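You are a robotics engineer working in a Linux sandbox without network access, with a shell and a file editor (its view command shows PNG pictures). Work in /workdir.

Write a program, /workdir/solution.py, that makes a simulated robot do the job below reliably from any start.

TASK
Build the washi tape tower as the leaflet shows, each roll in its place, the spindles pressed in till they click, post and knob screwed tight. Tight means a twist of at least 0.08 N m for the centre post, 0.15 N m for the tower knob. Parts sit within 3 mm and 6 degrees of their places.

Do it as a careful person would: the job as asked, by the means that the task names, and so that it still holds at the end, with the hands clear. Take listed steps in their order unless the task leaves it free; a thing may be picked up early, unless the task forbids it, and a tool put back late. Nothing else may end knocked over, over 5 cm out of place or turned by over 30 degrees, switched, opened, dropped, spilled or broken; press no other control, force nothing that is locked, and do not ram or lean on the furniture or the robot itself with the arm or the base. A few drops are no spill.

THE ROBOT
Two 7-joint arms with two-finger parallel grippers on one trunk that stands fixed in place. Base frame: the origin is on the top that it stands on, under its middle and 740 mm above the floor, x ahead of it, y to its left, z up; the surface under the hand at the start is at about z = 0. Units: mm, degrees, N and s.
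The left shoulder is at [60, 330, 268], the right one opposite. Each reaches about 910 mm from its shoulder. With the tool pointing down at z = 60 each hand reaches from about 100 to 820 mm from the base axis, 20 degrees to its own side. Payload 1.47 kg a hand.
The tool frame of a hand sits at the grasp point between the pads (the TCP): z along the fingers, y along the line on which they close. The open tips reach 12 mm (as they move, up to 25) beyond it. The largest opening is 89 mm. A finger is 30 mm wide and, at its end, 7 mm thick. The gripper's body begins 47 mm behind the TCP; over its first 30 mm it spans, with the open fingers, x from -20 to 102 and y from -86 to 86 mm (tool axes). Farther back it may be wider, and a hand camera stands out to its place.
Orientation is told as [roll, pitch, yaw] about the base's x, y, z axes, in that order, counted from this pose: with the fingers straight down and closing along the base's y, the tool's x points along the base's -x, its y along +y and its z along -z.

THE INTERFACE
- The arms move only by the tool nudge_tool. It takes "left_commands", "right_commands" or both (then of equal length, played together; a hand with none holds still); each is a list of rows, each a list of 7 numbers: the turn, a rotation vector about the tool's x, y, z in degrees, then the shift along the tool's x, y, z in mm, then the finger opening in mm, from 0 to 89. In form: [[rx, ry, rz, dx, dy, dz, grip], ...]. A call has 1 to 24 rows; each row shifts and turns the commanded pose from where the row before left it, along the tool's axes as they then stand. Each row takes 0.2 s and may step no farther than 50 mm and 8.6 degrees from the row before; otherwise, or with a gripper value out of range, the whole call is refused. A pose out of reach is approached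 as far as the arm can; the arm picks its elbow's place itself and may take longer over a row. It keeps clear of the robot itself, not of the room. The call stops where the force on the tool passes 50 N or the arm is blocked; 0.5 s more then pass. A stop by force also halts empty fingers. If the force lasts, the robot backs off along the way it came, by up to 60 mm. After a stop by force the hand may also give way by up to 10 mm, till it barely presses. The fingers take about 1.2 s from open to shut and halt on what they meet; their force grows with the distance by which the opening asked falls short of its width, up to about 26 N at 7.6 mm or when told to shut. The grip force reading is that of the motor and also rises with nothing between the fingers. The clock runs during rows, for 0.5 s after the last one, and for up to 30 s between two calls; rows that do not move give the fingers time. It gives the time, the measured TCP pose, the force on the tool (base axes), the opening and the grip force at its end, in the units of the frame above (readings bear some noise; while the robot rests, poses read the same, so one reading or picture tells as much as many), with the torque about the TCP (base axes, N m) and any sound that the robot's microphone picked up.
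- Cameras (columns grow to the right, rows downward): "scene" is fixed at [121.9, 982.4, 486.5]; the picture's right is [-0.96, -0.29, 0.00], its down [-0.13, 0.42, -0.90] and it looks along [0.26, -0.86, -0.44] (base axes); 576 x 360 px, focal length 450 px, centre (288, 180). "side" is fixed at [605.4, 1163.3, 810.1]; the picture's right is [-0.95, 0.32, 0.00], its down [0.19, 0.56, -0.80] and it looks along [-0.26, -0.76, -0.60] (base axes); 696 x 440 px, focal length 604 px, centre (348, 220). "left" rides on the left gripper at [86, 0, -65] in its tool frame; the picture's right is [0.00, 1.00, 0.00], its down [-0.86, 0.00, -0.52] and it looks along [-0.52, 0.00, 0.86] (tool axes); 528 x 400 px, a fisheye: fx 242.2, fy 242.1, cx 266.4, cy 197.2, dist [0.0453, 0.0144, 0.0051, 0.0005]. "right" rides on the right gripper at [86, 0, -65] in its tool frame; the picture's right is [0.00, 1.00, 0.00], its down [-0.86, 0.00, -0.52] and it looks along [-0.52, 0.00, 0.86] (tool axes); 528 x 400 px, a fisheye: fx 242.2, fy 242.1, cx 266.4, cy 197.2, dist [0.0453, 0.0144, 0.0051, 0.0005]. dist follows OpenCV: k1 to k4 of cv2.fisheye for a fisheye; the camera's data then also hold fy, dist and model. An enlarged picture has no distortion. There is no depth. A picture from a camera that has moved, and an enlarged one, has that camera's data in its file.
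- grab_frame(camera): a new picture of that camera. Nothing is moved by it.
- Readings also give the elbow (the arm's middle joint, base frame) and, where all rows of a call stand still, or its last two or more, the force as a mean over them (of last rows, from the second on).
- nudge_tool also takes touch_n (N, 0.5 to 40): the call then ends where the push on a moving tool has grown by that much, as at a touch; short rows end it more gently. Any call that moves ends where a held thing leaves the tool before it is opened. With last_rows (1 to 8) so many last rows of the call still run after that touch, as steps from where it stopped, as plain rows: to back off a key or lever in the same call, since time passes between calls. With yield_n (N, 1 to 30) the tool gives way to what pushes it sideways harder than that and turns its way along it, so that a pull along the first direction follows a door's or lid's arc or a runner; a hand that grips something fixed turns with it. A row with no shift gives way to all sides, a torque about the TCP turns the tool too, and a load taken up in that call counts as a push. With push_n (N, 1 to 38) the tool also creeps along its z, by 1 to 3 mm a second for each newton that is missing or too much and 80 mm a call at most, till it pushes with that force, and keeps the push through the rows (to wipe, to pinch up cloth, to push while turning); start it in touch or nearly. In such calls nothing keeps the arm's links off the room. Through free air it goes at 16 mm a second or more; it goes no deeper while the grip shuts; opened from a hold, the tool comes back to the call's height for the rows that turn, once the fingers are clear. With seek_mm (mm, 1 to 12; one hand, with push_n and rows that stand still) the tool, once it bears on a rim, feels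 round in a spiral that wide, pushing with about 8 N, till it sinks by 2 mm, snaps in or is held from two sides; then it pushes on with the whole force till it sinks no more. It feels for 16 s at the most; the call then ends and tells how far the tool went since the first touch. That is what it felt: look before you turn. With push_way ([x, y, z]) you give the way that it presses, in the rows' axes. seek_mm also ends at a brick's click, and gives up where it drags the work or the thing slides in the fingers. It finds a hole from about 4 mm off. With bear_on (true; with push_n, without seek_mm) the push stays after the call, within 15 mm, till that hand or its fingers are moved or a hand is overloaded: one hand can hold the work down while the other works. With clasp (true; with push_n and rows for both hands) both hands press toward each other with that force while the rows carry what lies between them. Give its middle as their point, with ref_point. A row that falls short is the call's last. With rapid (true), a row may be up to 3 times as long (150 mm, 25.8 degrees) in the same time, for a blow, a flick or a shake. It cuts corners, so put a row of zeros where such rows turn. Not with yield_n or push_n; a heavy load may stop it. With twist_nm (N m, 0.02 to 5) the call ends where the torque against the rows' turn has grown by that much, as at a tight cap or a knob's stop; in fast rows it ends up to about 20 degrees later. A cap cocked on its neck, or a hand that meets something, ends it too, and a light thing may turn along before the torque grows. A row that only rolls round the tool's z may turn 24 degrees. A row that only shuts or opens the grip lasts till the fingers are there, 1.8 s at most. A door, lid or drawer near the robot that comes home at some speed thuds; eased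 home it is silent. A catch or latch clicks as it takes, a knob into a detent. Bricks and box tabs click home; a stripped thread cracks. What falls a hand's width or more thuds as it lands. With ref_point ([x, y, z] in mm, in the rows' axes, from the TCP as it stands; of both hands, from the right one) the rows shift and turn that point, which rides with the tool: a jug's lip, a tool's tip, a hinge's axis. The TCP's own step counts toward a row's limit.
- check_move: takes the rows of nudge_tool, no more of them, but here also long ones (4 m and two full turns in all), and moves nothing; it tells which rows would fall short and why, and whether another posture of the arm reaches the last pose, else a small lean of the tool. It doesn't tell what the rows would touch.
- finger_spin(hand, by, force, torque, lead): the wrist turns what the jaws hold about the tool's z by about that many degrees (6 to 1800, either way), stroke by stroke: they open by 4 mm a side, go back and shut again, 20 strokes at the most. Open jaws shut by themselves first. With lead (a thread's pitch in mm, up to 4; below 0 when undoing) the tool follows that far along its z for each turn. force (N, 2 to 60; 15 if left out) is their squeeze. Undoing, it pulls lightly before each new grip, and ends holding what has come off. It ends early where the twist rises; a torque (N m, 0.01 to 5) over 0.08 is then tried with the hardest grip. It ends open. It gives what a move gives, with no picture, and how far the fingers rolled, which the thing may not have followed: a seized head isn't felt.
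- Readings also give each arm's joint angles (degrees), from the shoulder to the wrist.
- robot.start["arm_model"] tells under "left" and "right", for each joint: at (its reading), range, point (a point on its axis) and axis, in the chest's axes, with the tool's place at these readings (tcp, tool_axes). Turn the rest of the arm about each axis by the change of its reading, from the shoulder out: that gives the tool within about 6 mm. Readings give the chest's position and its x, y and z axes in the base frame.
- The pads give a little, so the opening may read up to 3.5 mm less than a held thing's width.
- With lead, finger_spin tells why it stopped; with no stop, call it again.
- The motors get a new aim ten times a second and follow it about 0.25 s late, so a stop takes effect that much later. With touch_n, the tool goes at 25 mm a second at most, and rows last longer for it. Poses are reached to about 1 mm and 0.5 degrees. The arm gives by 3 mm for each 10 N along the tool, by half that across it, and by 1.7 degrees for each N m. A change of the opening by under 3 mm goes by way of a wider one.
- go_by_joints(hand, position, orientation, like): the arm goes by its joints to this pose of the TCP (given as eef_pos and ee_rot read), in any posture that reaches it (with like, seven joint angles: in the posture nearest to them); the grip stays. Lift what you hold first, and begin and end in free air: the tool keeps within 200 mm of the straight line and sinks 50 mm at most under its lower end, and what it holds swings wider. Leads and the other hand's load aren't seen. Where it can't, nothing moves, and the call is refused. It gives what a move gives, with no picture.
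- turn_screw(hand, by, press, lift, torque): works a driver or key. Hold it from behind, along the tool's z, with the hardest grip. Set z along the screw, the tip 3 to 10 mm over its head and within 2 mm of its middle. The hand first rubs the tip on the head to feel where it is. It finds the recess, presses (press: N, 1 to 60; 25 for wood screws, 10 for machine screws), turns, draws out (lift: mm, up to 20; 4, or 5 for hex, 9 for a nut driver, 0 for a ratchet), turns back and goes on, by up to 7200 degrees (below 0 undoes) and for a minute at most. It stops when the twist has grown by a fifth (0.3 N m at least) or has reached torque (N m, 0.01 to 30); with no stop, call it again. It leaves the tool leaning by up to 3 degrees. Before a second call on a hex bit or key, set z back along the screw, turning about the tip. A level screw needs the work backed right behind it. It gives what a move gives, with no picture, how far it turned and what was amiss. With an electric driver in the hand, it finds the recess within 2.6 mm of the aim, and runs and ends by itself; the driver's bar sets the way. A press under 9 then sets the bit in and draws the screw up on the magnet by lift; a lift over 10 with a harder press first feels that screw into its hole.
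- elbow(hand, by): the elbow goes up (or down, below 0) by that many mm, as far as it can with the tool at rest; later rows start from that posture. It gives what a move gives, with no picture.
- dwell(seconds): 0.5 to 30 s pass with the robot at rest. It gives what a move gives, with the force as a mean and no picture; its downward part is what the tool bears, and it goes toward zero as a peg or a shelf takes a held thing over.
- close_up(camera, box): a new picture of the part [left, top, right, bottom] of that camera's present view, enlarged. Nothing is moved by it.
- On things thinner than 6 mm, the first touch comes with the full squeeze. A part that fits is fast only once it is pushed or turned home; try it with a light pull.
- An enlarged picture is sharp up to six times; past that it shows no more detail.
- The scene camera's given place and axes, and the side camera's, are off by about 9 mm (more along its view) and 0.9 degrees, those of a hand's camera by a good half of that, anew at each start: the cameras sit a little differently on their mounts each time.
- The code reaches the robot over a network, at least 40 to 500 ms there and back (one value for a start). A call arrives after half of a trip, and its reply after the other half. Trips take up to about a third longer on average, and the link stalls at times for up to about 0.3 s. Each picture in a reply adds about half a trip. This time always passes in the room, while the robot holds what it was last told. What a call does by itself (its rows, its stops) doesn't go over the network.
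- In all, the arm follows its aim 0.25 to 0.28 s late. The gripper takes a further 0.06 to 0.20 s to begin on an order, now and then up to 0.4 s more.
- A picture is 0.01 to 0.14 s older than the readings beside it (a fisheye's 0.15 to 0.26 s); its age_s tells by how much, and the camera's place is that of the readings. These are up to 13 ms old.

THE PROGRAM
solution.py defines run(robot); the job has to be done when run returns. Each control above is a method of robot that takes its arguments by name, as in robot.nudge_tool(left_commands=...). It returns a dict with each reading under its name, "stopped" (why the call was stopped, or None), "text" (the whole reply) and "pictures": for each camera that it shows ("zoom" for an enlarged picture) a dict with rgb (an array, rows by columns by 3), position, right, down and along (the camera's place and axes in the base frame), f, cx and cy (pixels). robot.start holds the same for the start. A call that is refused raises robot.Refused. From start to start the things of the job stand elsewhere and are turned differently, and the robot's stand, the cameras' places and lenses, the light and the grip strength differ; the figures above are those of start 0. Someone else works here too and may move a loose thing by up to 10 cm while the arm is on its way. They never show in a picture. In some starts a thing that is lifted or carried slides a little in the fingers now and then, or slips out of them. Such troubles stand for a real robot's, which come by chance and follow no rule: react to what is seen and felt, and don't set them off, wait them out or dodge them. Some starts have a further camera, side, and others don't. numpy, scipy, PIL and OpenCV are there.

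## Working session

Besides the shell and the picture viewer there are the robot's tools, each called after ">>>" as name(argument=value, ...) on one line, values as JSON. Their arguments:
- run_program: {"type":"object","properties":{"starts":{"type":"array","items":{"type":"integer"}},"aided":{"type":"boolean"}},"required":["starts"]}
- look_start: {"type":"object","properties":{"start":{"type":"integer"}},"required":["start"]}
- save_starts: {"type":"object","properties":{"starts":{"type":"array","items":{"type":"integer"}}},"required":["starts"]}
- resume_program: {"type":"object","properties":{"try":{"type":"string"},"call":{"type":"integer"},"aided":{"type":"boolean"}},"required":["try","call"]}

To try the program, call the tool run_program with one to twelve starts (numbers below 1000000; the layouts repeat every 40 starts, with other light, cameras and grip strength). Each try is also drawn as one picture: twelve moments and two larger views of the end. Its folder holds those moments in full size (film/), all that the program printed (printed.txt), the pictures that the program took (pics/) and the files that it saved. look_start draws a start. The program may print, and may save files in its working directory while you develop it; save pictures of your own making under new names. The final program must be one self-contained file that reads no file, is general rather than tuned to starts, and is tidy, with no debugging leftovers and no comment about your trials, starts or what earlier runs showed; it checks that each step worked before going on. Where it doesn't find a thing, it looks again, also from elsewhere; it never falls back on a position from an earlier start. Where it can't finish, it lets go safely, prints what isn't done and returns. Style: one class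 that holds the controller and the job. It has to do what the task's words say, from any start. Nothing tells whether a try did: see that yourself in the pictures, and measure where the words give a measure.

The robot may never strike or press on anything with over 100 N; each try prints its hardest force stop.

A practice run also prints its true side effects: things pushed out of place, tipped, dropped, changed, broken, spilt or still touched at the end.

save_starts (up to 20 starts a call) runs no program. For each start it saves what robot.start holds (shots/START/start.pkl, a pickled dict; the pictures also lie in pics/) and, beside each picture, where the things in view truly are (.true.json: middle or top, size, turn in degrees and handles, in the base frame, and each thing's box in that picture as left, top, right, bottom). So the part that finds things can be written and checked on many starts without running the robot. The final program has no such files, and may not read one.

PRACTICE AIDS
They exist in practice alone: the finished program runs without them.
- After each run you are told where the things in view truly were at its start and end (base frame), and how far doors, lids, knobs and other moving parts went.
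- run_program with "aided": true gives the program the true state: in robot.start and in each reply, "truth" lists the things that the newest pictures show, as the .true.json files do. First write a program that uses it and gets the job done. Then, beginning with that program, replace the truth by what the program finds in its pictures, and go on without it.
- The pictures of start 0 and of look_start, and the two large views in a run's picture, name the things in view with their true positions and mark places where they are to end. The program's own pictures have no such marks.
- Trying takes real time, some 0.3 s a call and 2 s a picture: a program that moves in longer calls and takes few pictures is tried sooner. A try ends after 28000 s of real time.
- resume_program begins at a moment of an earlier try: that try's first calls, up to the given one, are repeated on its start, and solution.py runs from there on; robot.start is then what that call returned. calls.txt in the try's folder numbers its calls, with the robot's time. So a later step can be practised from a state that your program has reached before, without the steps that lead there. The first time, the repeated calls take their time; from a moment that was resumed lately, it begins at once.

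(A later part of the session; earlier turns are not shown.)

>>> run_program(starts=[10,11,13,15])

```text
start 10: the program ran to its end; ended at 1597 s after 865 calls; force stops 0; side effects: none; picture: runs/034_start10/film.png
truly, at the start (base frame, mm): tape tower base middle [408.0, 294.0, 13.0], turned -88.0 degrees; three-armed plate middle [193.0, 153.0, 5.0], turned 121.0 degrees; maple washi roll middle [314.0, 448.0, 8.0], turned 170.0 degrees; striped washi roll middle [377.0, 625.0, 8.0], turned -29.0 degrees; daisy washi roll middle [224.0, 625.0, 8.0], turned 66.0 degrees; spotted washi roll middle [166.0, 515.0, 8.0], turned -63.0 degrees; fern washi roll middle [465.0, 451.0, 8.0], turned -96.0 degrees; striped washi roll middle [445.0, 630.0, 8.0], turned 90.0 degrees; starry washi roll middle [576.0, 630.0, 8.0], turned 38.0 degrees; spotted washi roll middle [333.0, 548.0, 8.0], turned -64.0 degrees; maple washi roll middle [83.0, 614.0, 15.0], turned 47.0 degrees; fern washi roll middle [395.0, 451.0, 8.0], turned -9.0 degrees; starry washi roll middle [233.0, 280.0, 8.0], turned 124.0 degrees; centre post middle [351.0, 112.0, 46.0], turned -123.0 degrees; tape spindle middle [283.0, 369.0, 41.0], turned 112.0 degrees; tape spindle middle [167.0, 429.0, 41.0], turned -156.0 degrees
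truly, at the end (base frame, mm): tape tower base middle [411.0, 286.0, 13.0], turned -103.0 degrees; three-armed plate middle [406.0, 280.0, 86.0], turned 137.0 degrees; maple washi roll middle [398.0, 329.0, 23.0], turned 87.0 degrees; striped washi roll middle [398.0, 330.0, 38.0], turned -132.0 degrees; daisy washi roll middle [398.0, 329.0, 53.0], turned -67.0 degrees; spotted washi roll middle [399.0, 329.0, 68.0], turned 164.0 degrees; fern washi roll middle [380.0, 251.0, 23.0], turned 158.0 degrees; striped washi roll middle [382.0, 252.0, 38.0], turned 101.0 degrees; starry washi roll middle [381.0, 253.0, 53.0], turned 57.0 degrees; spotted washi roll middle [381.0, 252.0, 68.0], turned -57.0 degrees; maple washi roll middle [456.0, 276.0, 30.0], turned -51.0 degrees; fern washi roll middle [455.0, 277.0, 53.0], turned -39.0 degrees; starry washi roll middle [456.0, 277.0, 68.0], turned 145.0 degrees; centre post middle [411.0, 286.0, 57.0], turned -108.0 degrees; tape spindle middle [380.0, 252.0, 48.0], turned -31.0 degrees; tape spindle middle [456.0, 276.0, 48.0], turned -16.0 degrees
The tower is built.

start 11: the program ran to its end; ended at 1373 s after 943 calls; force stops 0; side effects: none; picture: runs/034_start11/film.png
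truly, at the start (base frame, mm): tape tower base middle [429.0, 50.0, 13.0], turned -78.0 degrees; three-armed plate middle [310.0, -273.0, 5.0], turned 174.0 degrees; maple washi roll middle [333.0, 383.0, 8.0], turned -74.0 degrees; striped washi roll middle [288.0, 191.0, 8.0], turned -46.0 degrees; daisy washi roll middle [452.0, 417.0, 8.0], turned 75.0 degrees; spotted washi roll middle [476.0, 222.0, 8.0], turned -100.0 degrees; fern washi roll middle [230.0, 374.0, 8.0], turned 123.0 degrees; striped washi roll middle [376.0, 224.0, 8.0], turned 120.0 degrees; starry washi roll middle [447.0, 319.0, 8.0], turned -153.0 degrees; spotted washi roll middle [268.0, 104.0, 8.0], turned -151.0 degrees; maple washi roll middle [379.0, 318.0, 15.0], turned 81.0 degrees; fern washi roll middle [149.0, 8.0, 8.0], turned -44.0 degrees; starry washi roll middle [174.0, 274.0, 8.0], turned 162.0 degrees; centre post middle [406.0, -88.0, 46.0], turned -93.0 degrees; tape spindle middle [259.0, -71.0, 41.0], turned 27.0 degrees; tape spindle middle [477.0, -232.0, 41.0], turned -136.0 degrees
truly, at the end (base frame, mm): tape tower base middle [431.0, 47.0, 13.0], turned -100.0 degrees; three-armed plate middle [426.0, 40.0, 86.0], turned 140.0 degrees; maple washi roll middle [416.0, 90.0, 23.0], turned -130.0 degrees; striped washi roll middle [415.0, 89.0, 38.0], turned -55.0 degrees; daisy washi roll middle [415.0, 90.0, 53.0], turned -8.0 degrees; spotted washi roll middle [415.0, 90.0, 68.0], turned -128.0 degrees; fern washi roll middle [402.0, 12.0, 23.0], turned -25.0 degrees; striped washi roll middle [403.0, 12.0, 38.0], turned 5.0 degrees; starry washi roll middle [403.0, 12.0, 53.0], turned 79.0 degrees; spotted washi roll middle [402.0, 11.0, 68.0], turned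 132.0 degrees; maple washi roll middle [476.0, 39.0, 30.0], turned 88.0 degrees; fern washi roll middle [476.0, 38.0, 53.0], turned 3.0 degrees; starry washi roll middle [475.0, 38.0, 68.0], turned 13.0 degrees; centre post middle [431.0, 47.0, 57.0], turned -106.0 degrees; tape spindle middle [401.0, 11.0, 48.0], turned -48.0 degrees; tape spindle middle [476.0, 38.0, 48.0], turned -159.0 degrees
The tower is built.

start 13: the program ran to its end; ended at 1536 s after 1012 calls; force stops 0; side effects: none; picture: runs/034_start13/film.png
truly, at the start (base frame, mm): tape tower base middle [366.0, -54.0, 13.0], turned -88.0 degrees; three-armed plate middle [243.0, -324.0, 5.0], turned -126.0 degrees; maple washi roll middle [268.0, 243.0, 8.0], turned -172.0 degrees; striped washi roll middle [303.0, 69.0, 8.0], turned 34.0 degrees; daisy washi roll middle [143.0, 99.0, 8.0], turned -122.0 degrees; spotted washi roll middle [217.0, 109.0, 8.0], turned -121.0 degrees; fern washi roll middle [484.0, 250.0, 8.0], turned -58.0 degrees; striped washi roll middle [203.0, 337.0, 8.0], turned -102.0 degrees; starry washi roll middle [351.0, 235.0, 8.0], turned -80.0 degrees; spotted washi roll middle [119.0, -5.0, 8.0], turned 61.0 degrees; maple washi roll middle [69.0, 202.0, 15.0], turned -173.0 degrees; fern washi roll middle [305.0, 324.0, 8.0], turned -173.0 degrees; starry washi roll middle [405.0, 150.0, 8.0], turned -66.0 degrees; centre post middle [413.0, -211.0, 46.0], turned -82.0 degrees; tape spindle middle [193.0, -55.0, 41.0], turned -76.0 degrees; tape spindle middle [237.0, 20.0, 41.0], turned -98.0 degrees
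truly, at the end (base frame, mm): tape tower base middle [366.0, -65.0, 13.0], turned -99.0 degrees; three-armed plate middle [374.0, -67.0, 86.0], turned -100.0 degrees; maple washi roll middle [350.0, -24.0, 23.0], turned 141.0 degrees; striped washi roll middle [351.0, -24.0, 38.0], turned 13.0 degrees; daisy washi roll middle [350.0, -24.0, 53.0], turned -177.0 degrees; spotted washi roll middle [351.0, -23.0, 68.0], turned -144.0 degrees; fern washi roll middle [337.0, -102.0, 23.0], turned -115.0 degrees; striped washi roll middle [336.0, -101.0, 38.0], turned 125.0 degrees; starry washi roll middle [337.0, -101.0, 53.0], turned -86.0 degrees; spotted washi roll middle [337.0, -102.0, 68.0], turned -65.0 degrees; maple washi roll middle [411.0, -73.0, 30.0], turned -145.0 degrees; fern washi roll middle [412.0, -74.0, 53.0], turned 166.0 degrees; starry washi roll middle [412.0, -73.0, 68.0], turned -49.0 degrees; centre post middle [366.0, -65.0, 57.0], turned -97.0 degrees; tape spindle middle [336.0, -101.0, 48.0], turned -126.0 degrees; tape spindle middle [411.0, -73.0, 48.0], turned -50.0 degrees
brown roll: the left arm was stopped: stopped in row 8 (left hand): the held thing left the tool; the commanded pose is now the measured one
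blue roll: it does not go over the spindle
blue roll: it does not go over the spindle
blue roll: it does not go over the spindle
The tower is built.

start 15: the program ran to its end; ended at 1449 s after 963 calls; force stops 0; side effects: none; picture: runs/034_start15/film.png
truly, at the start (base frame, mm): tape tower base middle [386.0, 15.0, 13.0], turned -90.0 degrees; three-armed plate middle [199.0, -272.0, 5.0], turned 115.0 degrees; maple washi roll middle [240.0, -31.0, 8.0], turned 155.0 degrees; striped washi roll middle [322.0, -113.0, 8.0], turned 151.0 degrees; daisy washi roll middle [327.0, 297.0, 8.0], turned -55.0 degrees; spotted washi roll middle [455.0, 145.0, 8.0], turned -160.0 degrees; fern washi roll middle [548.0, 316.0, 8.0], turned -52.0 degrees; striped washi roll middle [300.0, 138.0, 8.0], turned -84.0 degrees; starry washi roll middle [319.0, 209.0, 8.0], turned 90.0 degrees; spotted washi roll middle [209.0, 326.0, 8.0], turned 128.0 degrees; maple washi roll middle [308.0, 372.0, 15.0], turned 129.0 degrees; fern washi roll middle [471.0, 361.0, 8.0], turned -120.0 degrees; starry washi roll middle [433.0, 287.0, 8.0], turned -36.0 degrees; centre post middle [408.0, -160.0, 46.0], turned -84.0 degrees; tape spindle middle [490.0, -221.0, 41.0], turned 133.0 degrees; tape spindle middle [306.0, -299.0, 41.0], turned -144.0 degrees
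truly, at the end (base frame, mm): tape tower base middle [384.0, 15.0, 13.0], turned -104.0 degrees; three-armed plate middle [379.0, 8.0, 86.0], turned 136.0 degrees; maple washi roll middle [371.0, 59.0, 23.0], turned 166.0 degrees; striped washi roll middle [371.0, 58.0, 38.0], turned 159.0 degrees; daisy washi roll middle [372.0, 59.0, 53.0], turned -105.0 degrees; spotted washi roll middle [373.0, 59.0, 68.0], turned -61.0 degrees; fern washi roll middle [353.0, -18.0, 23.0], turned 177.0 degrees; striped washi roll middle [353.0, -18.0, 38.0], turned -134.0 degrees; starry washi roll middle [353.0, -18.0, 53.0], turned 13.0 degrees; spotted washi roll middle [353.0, -18.0, 68.0], turned -4.0 degrees; maple washi roll middle [428.0, 4.0, 30.0], turned 166.0 degrees; fern washi roll middle [429.0, 4.0, 53.0], turned -152.0 degrees; starry washi roll middle [429.0, 3.0, 68.0], turned -43.0 degrees; centre post middle [384.0, 15.0, 57.0], turned -85.0 degrees; tape spindle middle [352.0, -19.0, 48.0], turned 106.0 degrees; tape spindle middle [429.0, 4.0, 48.0], turned -164.0 degrees
pink roll: the fingers met something on their way down
The tower is built.
```

```bash
cd /workdir && grep -n "blue" runs/034_start13/log.txt | head -5; awk '/pick blue|blue roll/ && !s {s=1} s && n++<110' runs/034_start13/log.txt | cut -c1-170 | tail -100
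```

```text
19:84   found blue roll [350.90 234.55 0.00] [0.00 0.00 1.00] 1.359
398:902 plan blue roll left lean 0.000 heading -18.166 22.000 [0.00 0.00 0.00] False
400:907 pick blue roll [349.74 233.79 -0.04] [-1.17 -0.75 -0.04] q 0.497
409:941 TROUBLE blue roll it does not go over the spindle [340.70 -99.70 119.40] 40.400 1
415:951 TROUBLE blue roll it does not go over the spindle [340.30 -101.30 119.20] 40.400 1
84   found purple roll [120.61 -7.58 0.00] [0.00 0.00 1.00] 1.219
84   found spindle in the brown ring [236.35 18.04 0.00] [0.00 0.00 1.00] 1.134
84   found plate [237.42 -320.89 0.00] [0.00 0.00 1.00] 1.107
84   found spindle in the green ring [192.97 -57.14 0.00] [0.00 0.00 1.00] 1.105
84   found centre post [413.81 -212.58 4.00] [0.00 0.00 1.00] 1.056
84   found spindle in the red ring [64.80 -157.95 0.00] [0.00 0.00 1.00] 1.050
84 plan centre post left lean 0.000 heading -56.640 21.992 [0.00 0.00 0.00] False
100   joints [59.90 38.20 -4.50 69.40 2.90 72.70 -1.10]
102 pick centre post [411.86 -211.27 3.99] [-1.95 1.30 -0.01] q 0.695
110 gripped 16.200 28.000 [0.29 0.00 58.00]
114   joints [56.70 6.50 -5.50 116.00 0.90 57.40 -6.30]
115      held [0.07 1.06 0.01] [0.34 -0.08 -0.00] 0.617
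115   tower [365.62 -54.98 -0.08] [0.06 0.35 -0.08] 0 2.758 q 0.731
118      held [0.06 0.15 0.01] [-0.03 0.21 -0.00] 0.662
118   tower [365.39 -55.17 0.22] [-0.23 -0.18 0.30] 0 2.800 q 0.719
122       [-0.06 -0.18 7.17] [0.54 0.45 -0.05]
123       [-0.06 -0.18 6.07] [-0.04 0.32 0.22]
125       [0.14 0.02 3.87] [-0.40 0.21 0.35]
126       [-0.34 -0.04 3.08] [-0.17 0.50 1.22]
127       [-0.17 -0.31 2.77] [-1.07 2.35 3.75]
127 contact 0.000 0 [-0.17 -0.31 9.06] 10.000
127      held [0.18 -0.01 0.02] [-0.03 -1.17 0.00] 0.599
127   tower [365.02 -54.89 -0.44] [-0.37 0.27 -0.66] 0 2.845 q 0.706
130       [0.36 -0.87 3.79] [-0.05 0.32 0.22]
131       [-0.41 -0.53 2.48] [0.57 0.42 0.51]
133       [0.36 -0.17 1.09] [-0.03 0.05 0.50]
134       [-1.14 0.23 -0.31] [0.00 0.14 -0.16]
134      press [364.30 -52.50 79.20] [0.00 0.14 -0.16]
135      press [364.10 -52.40 77.50] [-0.28 0.26 -0.18]
137      press [364.60 -52.70 77.50] [-0.08 0.24 0.91]
138      press [364.50 -52.70 77.30] [-1.06 0.71 3.72]
138      press [364.50 -52.70 77.30] [-1.06 0.71 3.72]
140      press [364.50 -52.70 77.40] [-0.12 -0.13 1.88]
141      press [364.50 -52.40 77.60] [-0.10 -0.13 -0.38]
141 seated [-1.21 0.39 5.03] 0
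151   joints [61.80 6.50 -10.50 115.80 1.20 58.00 139.10]
152   tower [365.19 -54.99 0.95] [0.16 -0.10 1.39] 0 2.793 q 0.675
152 inspect centre post [0.11 -0.33 4.15] q 0.645
159 gripped 15.700 28.200 [0.24 -0.00 60.45]
160      press [364.70 -54.90 76.40] [0.59 0.19 0.20]
161      press [364.80 -54.90 76.40] [-0.39 1.10 2.58]
163      press [364.70 -54.90 76.40] [-0.21 0.00 3.89]
171 stroke 0 279.913 False twist None 0 [365.00 -55.40 75.60] 75.622 [1.79 -3.06 2.00] 0.000 0
183      press [364.20 -55.90 75.40] [0.30 0.03 0.23]
185      press [364.20 -55.90 75.40] [-1.12 1.78 4.22]
193 stroke 1 279.996 False twist None 0 [364.30 -56.20 74.40] 74.845 [1.43 -1.57 3.13] 0.010 0
205      press [364.00 -56.30 75.30] [-0.43 0.13 -0.14]
206      press [364.00 -56.30 75.30] [-1.87 1.77 4.24]
214 stroke 2 280.004 False twist None 0 [363.90 -56.30 74.70] 74.067 [-0.40 1.62 2.71] -0.010 0
224      press [363.80 -56.40 74.10] [0.81 -0.20 0.19]
226      press [363.80 -56.50 74.10] [-0.56 1.71 4.67]
234 stroke 3 279.992 False twist None 0 [364.00 -56.60 73.50] 73.289 [-0.73 1.60 2.79] 0.000 0
245      press [363.60 -56.90 73.70] [0.39 -0.51 -0.09]
246      press [363.70 -56.90 73.70] [-1.05 1.26 4.03]
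254 stroke 4 280.000 False twist None 0 [363.30 -56.90 72.80] 72.511 [0.79 -0.67 3.40] 0.020 0
265      press [362.90 -57.50 72.40] [1.29 -0.10 0.42]
266      press [363.00 -57.60 72.40] [0.06 1.75 4.52]
268 stroke 5 26.756 True twist 0.140 0 [362.80 -57.50 72.30] 72.437 [0.82 -0.17 0.09] -0.060 0
276      press [362.80 -57.50 72.30] [-0.13 -0.03 0.06]
277      press [362.80 -57.60 72.30] [-1.11 1.88 4.44]
278      press [362.80 -57.60 72.30] [-2.25 2.96 6.41]
286 stroke 6 19.144 True twist 0.140 1 [362.20 -58.00 72.10] 72.437 [-0.25 -0.13 -0.10] -0.090 0
293      press [362.30 -58.00 72.10] [0.38 0.04 0.41]
294      press [362.30 -58.00 72.20] [-0.66 0.90 2.64]
296      press [362.40 -58.00 72.10] [-2.06 2.45 6.87]
300 stroke 7 6.253 True twist 0.140 2 [361.90 -58.10 72.10] 72.437 [-0.25 -0.73 1.31] -0.070 0
300      press [361.90 -58.10 72.10] [-0.25 -0.73 1.31]
302      press [361.90 -58.10 72.10] [-0.74 0.51 0.58]
305   tower [362.54 -58.57 0.18] [0.64 -0.47 0.18] 0 1.309 q 0.688
305 inspect centre post [-0.06 -0.27 0.34] q 0.628
305 plan spindle in the brown ring left lean 0.000 heading -55.635 21.846 [0.00 0.00 0.00] False
310   joints [58.80 -18.90 1.50 142.60 0.90 56.30 4.20]
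311 pick spindle in the brown ring [235.76 19.35 -0.01] [-0.59 1.31 -0.01] q 0.569
319 gripped 26.300 27.800 [0.30 -0.00 69.70]
324   joints [50.60 11.00 -2.80 108.20 0.70 60.50 49.10]
324      held [-0.51 1.01 0.01] [0.19 -0.71 -0.00] 0.436
324   tower [362.28 -58.64 -0.09] [-0.26 -0.07 -0.26] 0 1.286 q 0.715
326      held [0.14 0.14 0.01] [0.20 0.09 0.00] 0.434
326   tower [361.90 -58.94 0.32] [-0.39 -0.30 0.41] 0 1.249 q 0.687
330       [0.31 0.24 8.19] [0.22 0.14 0.38]
331       [-0.39 -0.06 6.89] [-0.21 0.00 0.58]
333       [0.01 -0.66 5.49] [0.09 -0.13 0.16]
334       [0.03 0.03 3.49] [0.48 -0.57 0.30]
336       [0.03 0.25 2.19] [0.52 -0.03 0.40]
337       [-0.27 0.15 0.69] [0.53 -0.08 0.60]
338       [-0.09 0.04 -0.31] [-0.05 -0.30 0.48]
338      press [407.10 -56.40 80.90] [-0.05 -0.30 0.48]
340      press [407.30 -56.30 79.60] [0.26 0.03 0.33]
341      press [407.40 -56.50 79.30] [0.06 -0.14 2.34]
342 HEARD nudge_tool snap
342      press [407.80 -56.30 78.40] [0.61 -0.02 3.42]
342      press [407.80 -56.30 78.40] [0.61 -0.02 3.42]
344      press [407.80 -56.30 78.40] [0.65 -0.51 1.03]
345      press [407.80 -56.30 78.40] [0.19 -0.16 0.76]
345 seated [0.61 0.14 2.37] 0
349   tower [362.06 -58.29 -0.47] [0.17 0.65 -0.79] 0 1.288 q 0.629
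349 inspect spindle in the brown ring [-0.39 -0.17 -0.04] q 0.484
349 plan spindle in the green ring left lean 0.000 heading -76.493 21.829 [0.00 0.00 0.00] False
353   joints [61.80 -8.90 9.00 133.00 1.80 55.70 -6.80]
354 pick spindle in the green ring [192.58 -55.39 -0.02] [-0.38 1.75 -0.02] q 0.550
```

```bash
cd /workdir && for s in 10 11 13 15; do echo == $s; grep -E "twist|tight|spin " runs/034_start$s/log.txt | cut -c1-190 | head -20; done
```

```text
== 10
214 stroke 0 280.103 False twist None 0 [409.40 291.80 76.20] 76.122 [3.07 -1.46 2.64] -0.020 0
240 stroke 1 280.000 False twist None 0 [409.80 291.30 75.40] 75.344 [-1.14 -0.87 3.09] 0.020 0
262 stroke 2 280.003 False twist None 0 [410.80 290.60 74.80] 74.566 [0.25 1.13 3.58] 0.000 0
285 stroke 3 279.985 False twist None 0 [410.40 290.00 74.20] 73.789 [-1.94 -2.31 3.15] -0.020 0
321 stroke 4 280.017 False twist None 0 [410.40 289.30 73.70] 73.011 [0.15 -0.55 0.29] -0.020 0
340 stroke 5 27.655 True twist 0.140 0 [410.90 289.10 73.10] 72.934 [0.09 -0.05 -0.11] -0.060 0
357 stroke 6 10.978 True twist 0.140 1 [411.20 288.90 73.00] 72.934 [-1.39 0.53 1.22] -0.010 0
370 stroke 7 0.867 True twist 0.140 2 [411.30 288.70 73.00] 72.934 [-0.21 -1.04 0.80] -0.050 0
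1378 stroke 0 279.916 False twist None 0 [410.10 287.70 131.40] 131.622 [2.17 -1.94 3.19] 0.020 0
1403 stroke 1 280.079 False twist None 0 [409.90 287.70 130.30] 130.844 [-2.13 -1.18 3.23] 0.000 0
1428 stroke 2 280.008 False twist None 0 [410.00 287.50 129.80] 130.067 [-2.19 -0.63 3.46] 0.020 0
1453 stroke 3 279.989 False twist None 0 [408.90 287.40 128.70] 129.289 [-2.51 -0.15 1.47] 0.020 0
1476 stroke 4 279.956 False twist None 0 [409.50 287.70 129.20] 128.511 [0.88 0.55 3.68] 0.000 0
1499 stroke 5 279.963 False twist None 0 [409.90 288.50 128.40] 127.734 [2.40 1.70 2.35] -0.010 0
1523 stroke 6 280.043 False twist None 0 [410.70 288.10 126.90] 126.956 [2.48 0.22 0.93] -0.040 0
1550 stroke 7 209.769 True twist 0.200 0 [410.80 286.80 125.70] 126.373 [0.82 -0.49 0.23] -0.010 0
1572 stroke 8 19.203 True twist 0.200 1 [411.30 286.80 126.00] 126.373 [0.78 0.00 0.50] -0.030 0
1587 stroke 9 0.978 True twist 0.200 2 [411.30 286.90 126.40] 126.373 [0.25 0.57 0.78] -0.110 0
== 11
186 stroke 0 280.007 False twist None 0 [429.20 49.10 76.50] 76.522 [-1.70 0.08 4.62] 0.000 0
205 stroke 1 279.972 False twist None 0 [429.00 48.30 76.20] 75.745 [1.10 1.87 2.39] 0.010 0
224 stroke 2 280.003 False twist None 0 [428.50 47.40 75.00] 74.967 [-0.99 -0.42 3.95] 0.000 0
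244 stroke 3 279.993 False twist None 0 [428.80 46.80 74.20] 74.189 [-0.15 1.85 2.35] 0.000 0
264 stroke 4 280.006 False twist None 0 [428.60 46.30 73.60] 73.411 [-1.26 0.71 3.72] 0.000 0
280 stroke 5 21.698 True twist 0.140 0 [428.30 45.90 73.00] 73.351 [-0.24 0.22 0.17] -0.070 0
297 stroke 6 17.733 True twist 0.140 1 [428.40 45.10 74.00] 73.351 [-0.19 -0.21 0.60] -0.030 0
310 stroke 7 3.557 True twist 0.140 2 [428.20 44.70 73.90] 73.351 [0.25 0.37 -0.03] 0.010 0
1174 stroke 0 279.950 False twist None 0 [428.70 45.90 130.60] 130.422 [-2.06 3.14 4.12] 0.020 0
1195 stroke 1 279.973 False twist None 0 [428.20 46.20 129.80] 129.645 [-2.94 2.00 3.96] 0.040 0
1214 stroke 2 279.971 False twist None 0 [428.40 45.90 128.30] 128.867 [-2.57 -0.36 1.14] 0.010 0
1234 stroke 3 280.020 False twist None 0 [428.90 45.90 128.20] 128.089 [-1.48 1.48 1.92] 0.000 0
1257 stroke 4 280.001 False twist None 0 [428.90 46.20 127.80] 127.311 [-0.14 -1.63 2.93] 0.030 0
1278 stroke 5 280.024 False twist None 0 [428.50 46.70 126.50] 126.534 [-0.99 -0.02 2.97] 0.040 0
1299 stroke 6 280.019 False twist None 0 [430.70 46.90 126.10] 125.756 [2.44 1.33 1.96] 0.020 0
1322 stroke 7 218.680 True twist 0.200 0 [430.90 46.90 124.60] 125.148 [0.12 0.69 0.64] -0.030 0
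1340 stroke 8 21.000 False twist 0.185 0 [431.30 47.00 124.80] 125.148 [-1.09 -0.11 5.76] 0.100 0
1351 stroke 9 1.398 True twist 0.185 1 [431.30 47.10 124.80] 125.148 [-0.61 -0.78 0.06] 0.020 0
1362 stroke 10 0.647 True twist 0.185 2 [431.10 47.00 124.80] 125.148 [-0.52 0.56 1.24] -0.150 0
== 13
171 stroke 0 279.913 False twist None 0 [365.00 -55.40 75.60] 75.622 [1.79 -3.06 2.00] 0.000 0
193 stroke 1 279.996 False twist None 0 [364.30 -56.20 74.40] 74.845 [1.43 -1.57 3.13] 0.010 0
214 stroke 2 280.004 False twist None 0 [363.90 -56.30 74.70] 74.067 [-0.40 1.62 2.71] -0.010 0
234 stroke 3 279.992 False twist None 0 [364.00 -56.60 73.50] 73.289 [-0.73 1.60 2.79] 0.000 0
254 stroke 4 280.000 False twist None 0 [363.30 -56.90 72.80] 72.511 [0.79 -0.67 3.40] 0.020 0
268 stroke 5 26.756 True twist 0.140 0 [362.80 -57.50 72.30] 72.437 [0.82 -0.17 0.09] -0.060 0
286 stroke 6 19.144 True twist 0.140 1 [362.20 -58.00 72.10] 72.437 [-0.25 -0.13 -0.10] -0.090 0
300 stroke 7 6.253 True twist 0.140 2 [361.90 -58.10 72.10] 72.437 [-0.25 -0.73 1.31] -0.070 0
1330 stroke 0 280.377 False twist None 0 [361.50 -62.40 131.00] 131.221 [-0.84 -2.41 2.01] -0.010 0
1353 stroke 1 280.097 False twist None 0 [360.50 -63.10 129.70] 130.443 [-0.16 -1.20 0.23] 0.030 0
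1374 stroke 2 280.015 False twist None 0 [360.90 -63.40 129.20] 129.665 [-0.37 -0.41 3.04] 0.020 0
1396 stroke 3 280.023 False twist None 0 [361.70 -63.90 128.80] 128.887 [-0.66 1.01 2.93] 0.000 0
1417 stroke 4 279.962 False twist None 0 [363.20 -64.40 128.10] 128.110 [1.55 -1.45 1.82] 0.030 0
1439 stroke 5 280.045 False twist None 0 [363.00 -64.70 126.70] 127.332 [-3.29 1.50 4.75] 0.020 0
1460 stroke 6 279.976 False twist None 0 [364.40 -65.00 126.40] 126.554 [0.67 0.80 2.79] 0.010 0
1482 stroke 7 211.551 True twist 0.200 0 [365.90 -64.40 126.90] 125.967 [1.63 -0.56 1.01] -0.050 0
1501 stroke 8 20.998 False twist 0.185 0 [365.90 -65.10 125.20] 125.967 [-0.50 1.29 5.68] 0.150 0
1513 stroke 9 0.896 True twist 0.185 1 [365.80 -64.90 125.90] 125.967 [-1.31 0.32 0.47] -0.080 0
1526 stroke 10 0.780 True twist 0.185 2 [365.70 -64.80 125.90] 125.967 [1.29 0.22 0.51] -0.130 0
== 15
170 stroke 0 280.112 False twist None 0 [387.00 13.60 75.20] 75.422 [-0.05 2.26 2.91] 0.020 0
190 stroke 1 280.029 False twist None 0 [386.80 13.20 75.00] 74.644 [-0.57 0.56 3.42] 0.030 0
212 stroke 2 279.984 False twist None 0 [387.20 13.70 74.00] 73.866 [-0.03 -0.08 0.49] 0.000 0
231 stroke 3 280.002 False twist None 0 [386.90 12.50 73.80] 73.089 [1.92 -1.62 3.33] 0.010 0
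262 stroke 4 280.052 False twist None 0 [385.90 13.00 72.70] 72.311 [0.85 0.17 4.07] 0.010 0
276 stroke 5 31.264 True twist 0.140 0 [386.20 13.20 72.40] 72.224 [0.71 0.26 0.72] -0.040 0
296 stroke 6 21.022 False twist 0.125 0 [387.00 13.60 71.60] 72.224 [-2.22 3.73 6.29] 0.040 0
308 stroke 7 1.361 True twist 0.125 1 [387.30 13.20 72.00] 72.224 [-0.78 -0.47 0.48] 0.000 0
320 stroke 8 0.802 True twist 0.125 2 [387.40 13.20 72.00] 72.224 [-0.06 -0.30 1.08] -0.060 0
1254 stroke 0 280.026 False twist None 0 [388.00 13.40 129.80] 130.222 [2.11 1.46 1.67] -0.010 0
1278 stroke 1 280.054 False twist None 0 [386.70 13.90 129.60] 129.444 [-2.06 -0.27 4.91] -0.030 0
1298 stroke 2 279.964 False twist None 0 [386.40 14.10 128.40] 128.667 [-0.50 -1.42 2.34] 0.020 0
1319 stroke 3 280.005 False twist None 0 [385.00 13.70 127.50] 127.889 [-2.19 1.31 4.57] 0.020 0
1339 stroke 4 279.983 False twist None 0 [385.70 14.30 127.60] 127.111 [0.57 2.49 3.33] 0.000 0
1361 stroke 5 280.041 False twist None 0 [385.10 14.40 126.10] 126.333 [-0.61 0.45 3.66] 0.030 0
1382 stroke 6 280.028 False twist None 0 [386.10 14.40 126.00] 125.555 [2.84 0.23 0.43] 0.020 0
1408 stroke 7 203.665 True twist 0.200 0 [384.10 14.90 124.40] 124.990 [0.50 0.79 1.09] -0.050 0
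1428 stroke 8 17.880 True twist 0.200 1 [384.20 14.70 123.80] 124.990 [-0.07 0.52 0.04] -0.070 0
1439 stroke 9 0.772 True twist 0.200 2 [384.00 14.90 124.90] 124.990 [-0.20 0.25 0.30] -0.010 0
```

```bash
cd /workdir && sed -n 385,440p runs/034_start13/log.txt | cut -c1-170; grep -n "def " parts/70_job.py
```

```text
887       [0.40 -0.67 19.61] [0.12 -1.33 -0.02]
888       [-0.32 0.60 16.51] [-0.12 -0.07 0.03]
890       [0.18 0.20 12.61] [0.25 -0.49 0.31]
891       [-0.62 -0.10 9.01] [-0.06 -0.27 -0.01]
893       [0.18 0.20 5.81] [-0.24 -0.11 0.03]
894       [0.38 -0.10 2.01] [-0.17 -0.06 -0.13]
895       [-0.32 -0.50 0.21] [0.01 0.05 0.18]
895       [-0.30 -0.77 14.71] [0.01 0.05 0.18]
897       [0.30 0.53 5.41] [-0.32 -0.53 -0.06]
898       [-0.50 0.03 -0.49] [0.11 -0.38 0.16]
898 seated [-0.50 0.03 -0.21] 0
902   tower [362.11 -59.18 0.48] [0.32 -0.22 0.26] 0 1.315 q 0.584
902 inspect black roll [-0.14 0.09 -1.26] q 0.526
902 plan blue roll left lean 0.000 heading -18.166 22.000 [0.00 0.00 0.00] False
906   joints [75.00 -48.70 -49.50 149.30 -37.30 71.40 32.80]
907 pick blue roll [349.74 233.79 -0.04] [-1.17 -0.75 -0.04] q 0.497
915 gripped 41.900 27.500 [-1.23 0.00 27.00]
921   joints [172.10 -36.30 -104.00 111.50 -39.70 64.30 -19.40]
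935   joints [11.00 18.40 49.70 113.40 -16.60 55.30 -34.80]
936      held [0.02 0.45 -0.01] [0.06 0.27 -0.00] 0.493
936   tower [362.26 -57.77 0.04] [0.15 1.40 -0.44] 0 1.348 q 0.555
939       [0.10 -0.26 18.60] [0.14 0.24 -0.07]
941 HEARD nudge_tool pop
941       [0.30 -0.46 17.40] [-0.43 0.36 3.44]
941 TROUBLE blue roll it does not go over the spindle [340.70 -99.70 119.40] 40.400 1
945   joints [11.80 18.50 49.10 112.90 -17.20 56.10 -34.90]
946      held [-0.07 0.39 -0.03] [0.05 -0.34 -0.00] 0.495
946   tower [361.90 -58.16 0.19] [-0.36 -0.39 0.14] 0 1.614 q 0.575
950       [0.35 0.31 19.04] [0.14 -1.23 0.30]
951       [-0.13 -0.86 17.24] [-0.42 0.42 3.01]
951 TROUBLE blue roll it does not go over the spindle [340.30 -101.30 119.20] 40.400 1
958   joints [-17.60 -15.90 27.90 144.10 9.80 50.20 2.80]
960      held [-1.12 0.54 -0.02] [0.07 0.15 0.00] 0.597
963      press [421.90 261.40 29.00] [-0.04 0.49 -0.59]
964      press [422.20 261.20 27.90] [-0.40 0.07 0.09]
966      press [422.00 261.10 27.00] [0.02 0.32 0.01]
967      press [422.30 261.00 27.00] [-0.34 0.14 1.09]
969      press [422.30 261.00 27.00] [-0.54 0.15 2.48]
969      press [422.30 261.00 27.00] [-0.54 0.15 2.48]
970      press [422.20 261.10 27.00] [-0.23 0.27 0.59]
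970 put down blue roll [-0.12 -0.32 0.05] [-0.00 0.00 1.00]
978 plan blue roll right lean 0.000 heading 63.945 16.029 [0.00 0.00 0.00] False
990   joints [44.20 56.90 37.10 43.60 -30.30 86.10 4.80]
992 pick blue roll [422.34 262.58 -0.05] [2.46 2.89 -0.05] q 0.377
1000 gripped 41.300 27.400 [-0.50 -0.00 27.70]
1006   joints [-7.80 -21.70 45.90 144.30 20.20 52.90 -38.20]
1007      held [0.13 -1.08 0.02] [-0.07 -0.18 -0.00] 0.574
1007   tower [362.68 -57.82 -0.32] [0.78 0.34 -0.51] 0 1.770 q 0.522
1010       [-1.27 1.01 19.68] [-0.19 0.05 0.70]
1012       [0.53 0.41 16.88] [-0.69 0.27 2.06]
1013       [-0.99 -0.53 12.68] [-0.11 0.63 4.01]
1013 TROUBLE blue roll it does not go over the spindle [341.20 -99.30 115.40] 40.700 1
1017   joints [-8.80 -22.00 46.80 144.30 20.20 52.40 -38.30]
1018      held [-0.17 -0.36 0.04] [0.04 1.66 0.00] 0.492
1018   tower [362.51 -57.91 -0.31] [-0.16 -0.09 0.01] 0 1.677 q 0.535
1022       [-0.30 0.48 18.96] [-0.63 0.34 0.26]
3:    def hold(self, part):
7:    def holds(self, part):
10:    def track(self, part):
17:    def descend(self, hand, z, limit):
30:    def close_in(self, hand, pos):
38:    def grip(self, part, hand):
48:    def ready(self, hand, opening):
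54:    def grasp(self, part, hand, rot, out, opening):
72:    def line_up(self, part, foot, rot):
83:    def carry(self, part, rests, rise):
94:    def see_tower(self, view):
116:    def measure_tower(self, view):
120:    def measure_held(self, view, part, may_slide=True):
141:    def present(self, part):
160:    def feel_down(self, part, goal, tare, step=1.6):
176:    def press(self, hand, tare, load, steps=12):
187:    def gauge(self, part, tare):
198:    def enter(self, part, tare):
224:    def rise(self, hand):
229:    def release(self, part):
235:    def put_down(self, part, rests):
255:    def take(self, part):
284:    def insert(self, part):
309:    def spindles(self):
312:    def loose_spindles(self):
316:    def roll(self, hand):
319:    def spin(self, hand, roll, speed, lead=0.0, **guard):
325:    def reach_for(self, part, roll):
345:    def regrip(self, part, roll, z):
358:    def screw(self, part):
384:    def loosen(self, part):
395:    def press_home(self, spindle, load):
415:    def mend_spindles(self):
431:    def height_over_seat(self, part, least, sides=4):
454:    def check(self, part):
462:    def recover(self, part):
477:    def fit(self, part):
497:    def persist(self, step, part):
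509:    def prepare(self, base):
517:    def slide(self, base):
536:    def leave(self):
551:    def build(self):
```

```bash
cd /workdir && cat parts/70_job.py | sed -n 1,330p
```

```text
    # ------------------------------------------------------------------ handling a part

    def hold(self, part):
        """Notes how a part lies in its hand."""
        part.in_hand = self.in_hand(part, *self.pose(part.hand))

    def holds(self, part):
        return part.hand is not None and abs(self.gap(part.hand) - part.width) < 5.0

    def track(self, part):
        """Brings the place of a held part up to date."""
        pos, rot = self.pose(part.hand)
        part.pos, part.rot = pos + rot @ part.in_hand[0], rot @ part.in_hand[1]
        if not self.holds(part):
            raise RuntimeError("it is not in the fingers")

    def descend(self, hand, z, limit):
        """Lowers the tool to a height. Returns False if it touches something before that."""
        tare = self.force(hand)
        for _ in range(4):
            before = self.pose(hand)[0][2]
            if not self.shift(hand, (z - self.arms[hand].aim[0][2]) * UP, step=5.0, touch_n=limit):
                return True
            self.follow(hand, [], rest=3)
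            self.log("touch", self.pose(hand)[0], self.force(hand) - tare)
            if (self.force(hand) - tare)[2] > 1.2 or self.pose(hand)[0][2] > before - 0.4:
                break
        return False

    def close_in(self, hand, pos):
        """Lowers the open fingers round a part."""
        if self.descend(hand, pos[2] + 6.0, 4.0) or self.pose(hand)[0][2] < pos[2] + 9.0:
            self.follow(hand, [], rest=1)
            self.shift(hand, pos - self.pose(hand)[0], step=3.0, rest=3, touch_n=4.0)
        if self.pose(hand)[0][2] > pos[2] + 2.5:
            raise RuntimeError("the fingers met something on their way down")

    def grip(self, part, hand):
        """Shuts the fingers on a part, which they bring into their middle."""
        self.set_grip(hand, 0.0)
        pos, rot = self.pose(hand)
        part.pos = part.pos - rot[:, 1] * (rot[:, 1] @ (part.pos - pos))
        part.hand, part.slid = hand, False
        self.hold(part)
        self.log("gripped", self.gap(hand), self.state[hand + "_grasp_force"], part.in_hand[0])
        self.track(part)

    def ready(self, hand, opening):
        if not self.arms[hand].calibrated:
            self.set_grip(hand, OPEN)
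            self.calibrate(hand)
        self.arms[hand].grip = opening

    def grasp(self, part, hand, rot, out, opening):
        """Looks at a part from close by and grips it."""
        self.ready(hand, opening)
        grasp, turns = part.rot.T @ rot, part.kind == "plate" or not self.upright(part)
        self.travel(hand, self.grip_pose(part, rot, out) + 55.0 * UP, rot)
        view, seen = self.zoom(hand, [part], 16.0), self.thing(part.kind, part.pos, part.rot)
        quality = self.match([view], [seen], [3, 3, 0.1, 0, 0, 3 * turns], self.things(but=[part]))
        self.log("pick", part.name, seen.pos, seen.pos - part.pos, "q", quality)
        self.keep("pick", [view], [seen])
        if quality < 0.28:
            raise RuntimeError("it is not where it was seen")
        part.pos, part.rot, rot = self.at_height(seen.pos, part.pos[2]), seen.rot, seen.rot @ grasp
        pos = self.grip_pose(part, rot, out)
        self.arrive(hand, [(pos + 45.0 * UP, rot)], rest=3)
        self.close_in(hand, pos)
        self.grip(part, hand)
        part.source = self.thing(part.kind, part.pos, part.rot)

    def line_up(self, part, foot, rot):
        """The tool pose near these axes that holds a part upright with its foot at a point."""
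        offset, held = part.in_hand
        if part.kind == "plate":
            turn = self.heading((self.base.rot.T @ rot @ held)[:, 0])
            rot = self.base.rot @ self.turn(UP * 120.0 * np.round(turn / 120.0)) @ held.T
        else:
            tilt = np.degrees(np.cross((rot @ held)[:, 2], UP))
            rot = self.turn(tilt) @ rot if np.linalg.norm(tilt) > 0.5 else rot
        return foot - rot @ offset, rot

    def carry(self, part, rests, rise):
        """Takes a held part to the best of some poses, so much higher. Returns that pose."""
        found = self.placing(part.hand, part, part.in_hand, rests)
        if not found:
            raise RuntimeError("the hand finds no room to set it down")
        rest, rot = found
        self.travel(part.hand, rest.pos + rise * UP - rot @ part.in_hand[0], rot,
                    130.0 + np.linalg.norm(part.in_hand[0]))
        self.track(part)
        return rest

    def see_tower(self, view):
        """Finds the base anew, which may have been pushed a little or turned. Returns False if it can't."""
        frame, foot, best = self.frame(), self.at_height(self.base.pos, 0.0), (0.0, None)
        tower = frame + [part for part in self.parts if part.placed and part.kind not in FRAME]
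        for angle in sorted(range(-56, 57, 7), key=abs):
            turn = self.turn(UP * angle)
            seen = [self.thing(thing.kind, foot + turn @ (thing.pos - self.base.pos), turn @ thing.rot)
                    for thing in tower]
            others = seen[len(frame):] + self.things(but=tower)
            quality = self.match([view], seen[:len(frame)], [2.5, 2.5, 0.2, 0, 0, 2], others)
            best = max(best, (quality, seen[0]), key=lambda found: found[0])
            if quality > 0.52:
                break
        self.log("  tower", best[1] and best[1].pos, best[1] and best[1].pos - self.base.pos, angle, best[1] and self.heading(best[1].rot[:, 0]), "q", best[0])
        self.base_lost = best[0] < 0.42
        if self.base_lost:
            return False
        self.base.pos, self.base.rot = best[1].pos, best[1].rot
        if not self.parts[1].placed:
            self.tell_rings(view, self.base, self.things(but=[self.base]))
        return True

    def measure_tower(self, view):
        if not self.see_tower(view):
            raise RuntimeError("the base is not where it was seen")

    def measure_held(self, view, part, may_slide=True):
        """Finds how a part really lies in the fingers, in which it may have slid or turned."""
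        self.track(part)
        others, roll = self.things(but=[part]), 0.5 * (part.kind == "plate")
        axes = self.tool(self.heading(view.tool[1][:, 1]) + 90.0)
        best = self.thing(part.kind, part.pos, part.rot)
        shift, turn = (0.8, 0.4) if may_slide else (1.5, 0.8)
        least = self.match([view], [best], [shift, 0.4, 0.05, 0.2, turn, roll], others, axes)
        self.log("     held", axes.T @ (best.pos - part.pos), self.turn_vector(axes.T @ best.rot @ part.rot.T @ axes), least)
        if least < 0.3:
            best = part
        for drop, spread in ((0.0, 2.0), (7.0, 2.0), (14.0, 2.0), (21.0, 2.0), (4.0, 6.0)) if may_slide else ():
            seen = self.thing(part.kind, part.pos - drop * UP, part.rot)
            quality = self.match([view], [seen], [spread, 0.4, spread + 1.0, 0.2, spread + 1.0, roll], others, axes)
            turned = np.linalg.norm(self.turn_vector(seen.rot @ part.rot.T))
            if quality > max(least + 0.06, 0.44) and max(part.pos[2] - seen.pos[2], turned) > 4.0:
                best, least, part.slid = seen, quality, True
                self.log("SLID", axes.T @ (best.pos - part.pos), self.turn_vector(axes.T @ best.rot @ part.rot.T @ axes), least)
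        part.pos, part.rot = best.pos, best.rot
        self.hold(part)

    def present(self, part):
        """Carries a part over its seat, looks at both and lines them up. Returns the force without a load."""
        hand = part.hand
        self.carry(part, self.seats(part), max(part.entry + 28.0, 110.0) - part.height)
        for _ in range(5):
            self.track(part)
            view = self.zoom(hand, [self.base, part])
            self.keep("present", [view], [part] + self.frame())
            self.measure_held(view, part)
            self.measure_tower(view)
            now, rot = self.arms[hand].aim
            pos, rot = self.line_up(part, self.at_height(self.seat(part), part.entry + 28.0), rot)
            self.arrive(hand, [(pos, rot)], rest=3)
            if np.linalg.norm(pos - now) < 4.0:
                tare = self.force(hand)
                self.descend(hand, pos[2] - 23.0, 3.0)
                return tare
        raise RuntimeError("it does not stay lined up")

    def feel_down(self, part, goal, tare, step=1.6):
        """Lowers a part step by step to goal, giving way sideways. Returns False if it bears on something first."""
        for _ in range(30):
            self.track(part)
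            force = self.force(part.hand) - tare
            self.log("     ", part.pos - goal, force)
            if force[2] > 2.2:
                return False
            if part.pos[2] < goal[2] + 0.4:
                return True
            if self.flat(force) > 1.0:
                goal = goal + self.at_height(0.2 * force, 0.0)
            way = np.clip((goal - part.pos) * [0.8, 0.8, 1.0], [-1.6, -1.6, -step], 1.6)
            self.shift(part.hand, way, rest=3)
        return False

    def press(self, hand, tare, load, steps=12):
        """Presses down with a load or till a click, and gives way to what pushes the tool sideways."""
        clicks = self.clicks
        for _ in range(steps):
            force = self.force(hand) - tare
            self.log("     press", self.pose(hand)[0], force)
            bears = abs(force[2] - load) < 1.0 + 0.12 * load and self.flat(force) < 1.5 + 0.45 * load
            if bears or self.clicks > clicks:
                return
            self.shift(hand, np.clip((force - load * UP) * [0.13, 0.13, 0.33], -2.0, 2.0), rest=3)

    def gauge(self, part, tare):
        """Finds how far a part that has slid sticks out of the fingers, by a touch beside its hole."""
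        hand = part.hand
        self.shift(hand, 12.0 * UP)
        self.track(part)
        beside = self.seat(part) + 5.0 * self.pose(hand)[1][:, 1]
        self.follow(hand, [self.line_up(part, self.at_height(beside, part.pos[2]), self.arms[hand].aim[1])], rest=3)
        self.feel_down(part, self.at_height(beside, part.entry - 12.0), tare)
        part.pos, part.slid = self.at_height(part.pos, part.entry), False
        self.hold(part)

    def enter(self, part, tare):
        """Brings a part into its hole or onto its pins; where it bears on a rim, tries again beside it."""
        hand, rim = part.hand, 88.5 if part.kind == "plate" else part.entry
        for length, heading in PROBES:
            if part.kind == "spindle" and self.clicks > len(self.spindles()):
                return
            if part.slid:
                self.gauge(part, tare)
            goal = self.at_height(self.seat(part) + length * self.ray(heading), rim - 3.5)
            if self.force(hand)[2] > tare[2] + 1.2:
                self.shift(hand, 3.0 * UP, rest=0)
                lifted = self.at_height(goal, part.pos[2] + 2.5)
                self.follow(hand, [self.line_up(part, lifted, self.arms[hand].aim[1])], rest=3)
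            if self.feel_down(part, goal, tare) or part.pos[2] < rim - 2.0:
                return
            self.log("contact", length, heading, part.pos - self.seat(part), part.entry - part.height)
            part.slid = part.pos[2] > part.entry + 3.0
            if part.pos[2] > part.entry + 0.7:
                part.pos = self.at_height(part.pos, part.entry)
                self.hold(part)
            view = self.zoom(hand, [self.base, part])
            self.keep("contact", [view], [part] + self.frame())
            self.measure_held(view, part, False)
            self.measure_tower(view)
        raise RuntimeError("it does not go in")

    def rise(self, hand):
        pos, rot = self.arms[hand].aim
        self.follow(hand, [(pos + 16.0 * UP, rot)], step=8.0, rest=0)
        self.follow(hand, [(self.at_height(pos, np.clip(pos[2] + 50.0, 160.0, max(pos[2] + 16.0, 220.0))), rot)])

    def release(self, part):
        """Opens the fingers a little and takes the hand up and away."""
        hand, part.hand = part.hand, None
        self.set_grip(hand, part.width + 10.0)
        self.rise(hand)

    def put_down(self, part, rests):
        """Sets a held part down in one of some poses, or else where it was taken."""
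        hand = part.hand
        rest = self.carry(part, rests if self.placing(hand, part, part.in_hand, rests) else [part.source], 40.0)
        self.measure_held(self.zoom(hand, [part], 16.0), part)
        pos, rot = self.arms[hand].aim
        if self.upright(rest) and part.kind != "plate":
            pos, rot = self.line_up(part, rest.pos + 40.0 * UP, rot)
        self.arrive(hand, [(pos - 15.0 * UP, rot)], rest=3)
        tare = self.force(hand)
        self.descend(hand, pos[2] - 38.0, 3.0)
        self.press(hand, tare, 2.5, 6)
        self.press(hand, tare, 0.5, 3)
        self.track(part)
        self.log("put down", part.name, part.pos - rest.pos, part.rot[:, 2])
        part.pos, part.rot = self.at_height(part.pos, rest.pos[2]), rest.rot
        self.release(part)

    # ------------------------------------------------------------------ the steps of the job

    def take(self, part):
        """Picks a part up so that it can be fitted; stands it up or moves it first where need be."""
        for moves in range(5):
            if part.pos is None:
                self.seek(part)
            if part.placed:
                return
            if self.upright(part):
                ways = [(self.seats, LEANS)] + [(self.stands, LEANS)] * (moves < 3)
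            elif part.rot[2, 2] > 0.7:
                ways = [(self.stands, LEANS + STEEP_LEANS)]
            else:
                ways = [(self.stands, STEEP_LEANS), (self.beds, LEANS + STEEP_LEANS)]
            for tight, (poses, leans) in product((False, True), ways):
                rests = poses(part)
                grip = self.plan(part, rests, leans, tight)
                if grip:
                    break
            else:
                raise RuntimeError("no hand gets at it")
            self.grasp(part, *grip)
            away = 0.15 * self.from_column(part.pos) * self.cramped(part.pos)
            self.shift(part.hand, 20.0 * UP + away, step=7.0, rest=0)
            self.track(part)
            if poses == self.seats:
                return
            self.put_down(part, rests)
        raise RuntimeError("no hand can take it to its seat")

    def insert(self, part):
        """Sets a held part onto its seat and lets go."""
        hand, tare = part.hand, self.present(part)
        if "roll" in part.kind:
            if self.feel_down(part, self.at_height(self.seat(part), 75.0), tare, 3.5):
                lowest = max(part.height + 0.5, 45.0 + part.pos[2] - self.pose(hand)[0][2])
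                self.feel_down(part, self.at_height(self.seat(part), lowest), tare, 9.0)
            if part.pos[2] > 76.0:
                raise RuntimeError("it does not go over the spindle")
            part.placed = True
        else:
            self.enter(part, tare)
            part.placed = True
            for load in (5.0, 9.0, 14.0) if part.kind == "spindle" else (3.0,):
                self.press(hand, tare, load)
                if not self.loose_spindles():
                    break
            self.press(hand, tare, 0.0)
            self.track(part)
            if part.kind == "spindle" and self.loose_spindles() and part.pos[2] > part.entry - 4.0:
                part.placed = False
                raise RuntimeError("it does not go into its socket")
        self.log("seated", part.pos - self.seat(part), self.loose_spindles())
        self.release(part)

    def spindles(self):
        return [part for part in self.parts if part.kind == "spindle" and part.placed]

    def loose_spindles(self):
        """How many of the spindles in the base have not been heard to click in."""
        return max(len(self.spindles()) - self.clicks, 0)

    def roll(self, hand):
        return self.wrist_angles(hand, *self.arms[hand].aim)[1]

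    def spin(self, hand, roll, speed, lead=0.0, **guard):
        """Rolls the upright tool, and lets it follow a thread of this lead. Returns why it stopped."""
        (pos, rot), angle = self.arms[hand].aim, roll - self.roll(hand)
        poses = [(pos + UP * lead * part / 360.0, self.turn(UP * part) @ rot) for part in angle * np.arange(1, 4) / 3]
        return self.follow(hand, poses, spin=speed, rest=0, **guard)

    def reach_for(self, part, roll):
        """Takes hold of a part on its seat from straight above. Returns the force without a load."""
        standing = SimpleNamespace(**vars(part))
        standing.pos, standing.rot = self.seat(part), self.base.rot
        for hand in self.hands_over(standing.pos):
            rot = self.tool(self.heading(standing.pos - self.arms[hand].shoulder) + roll)
```

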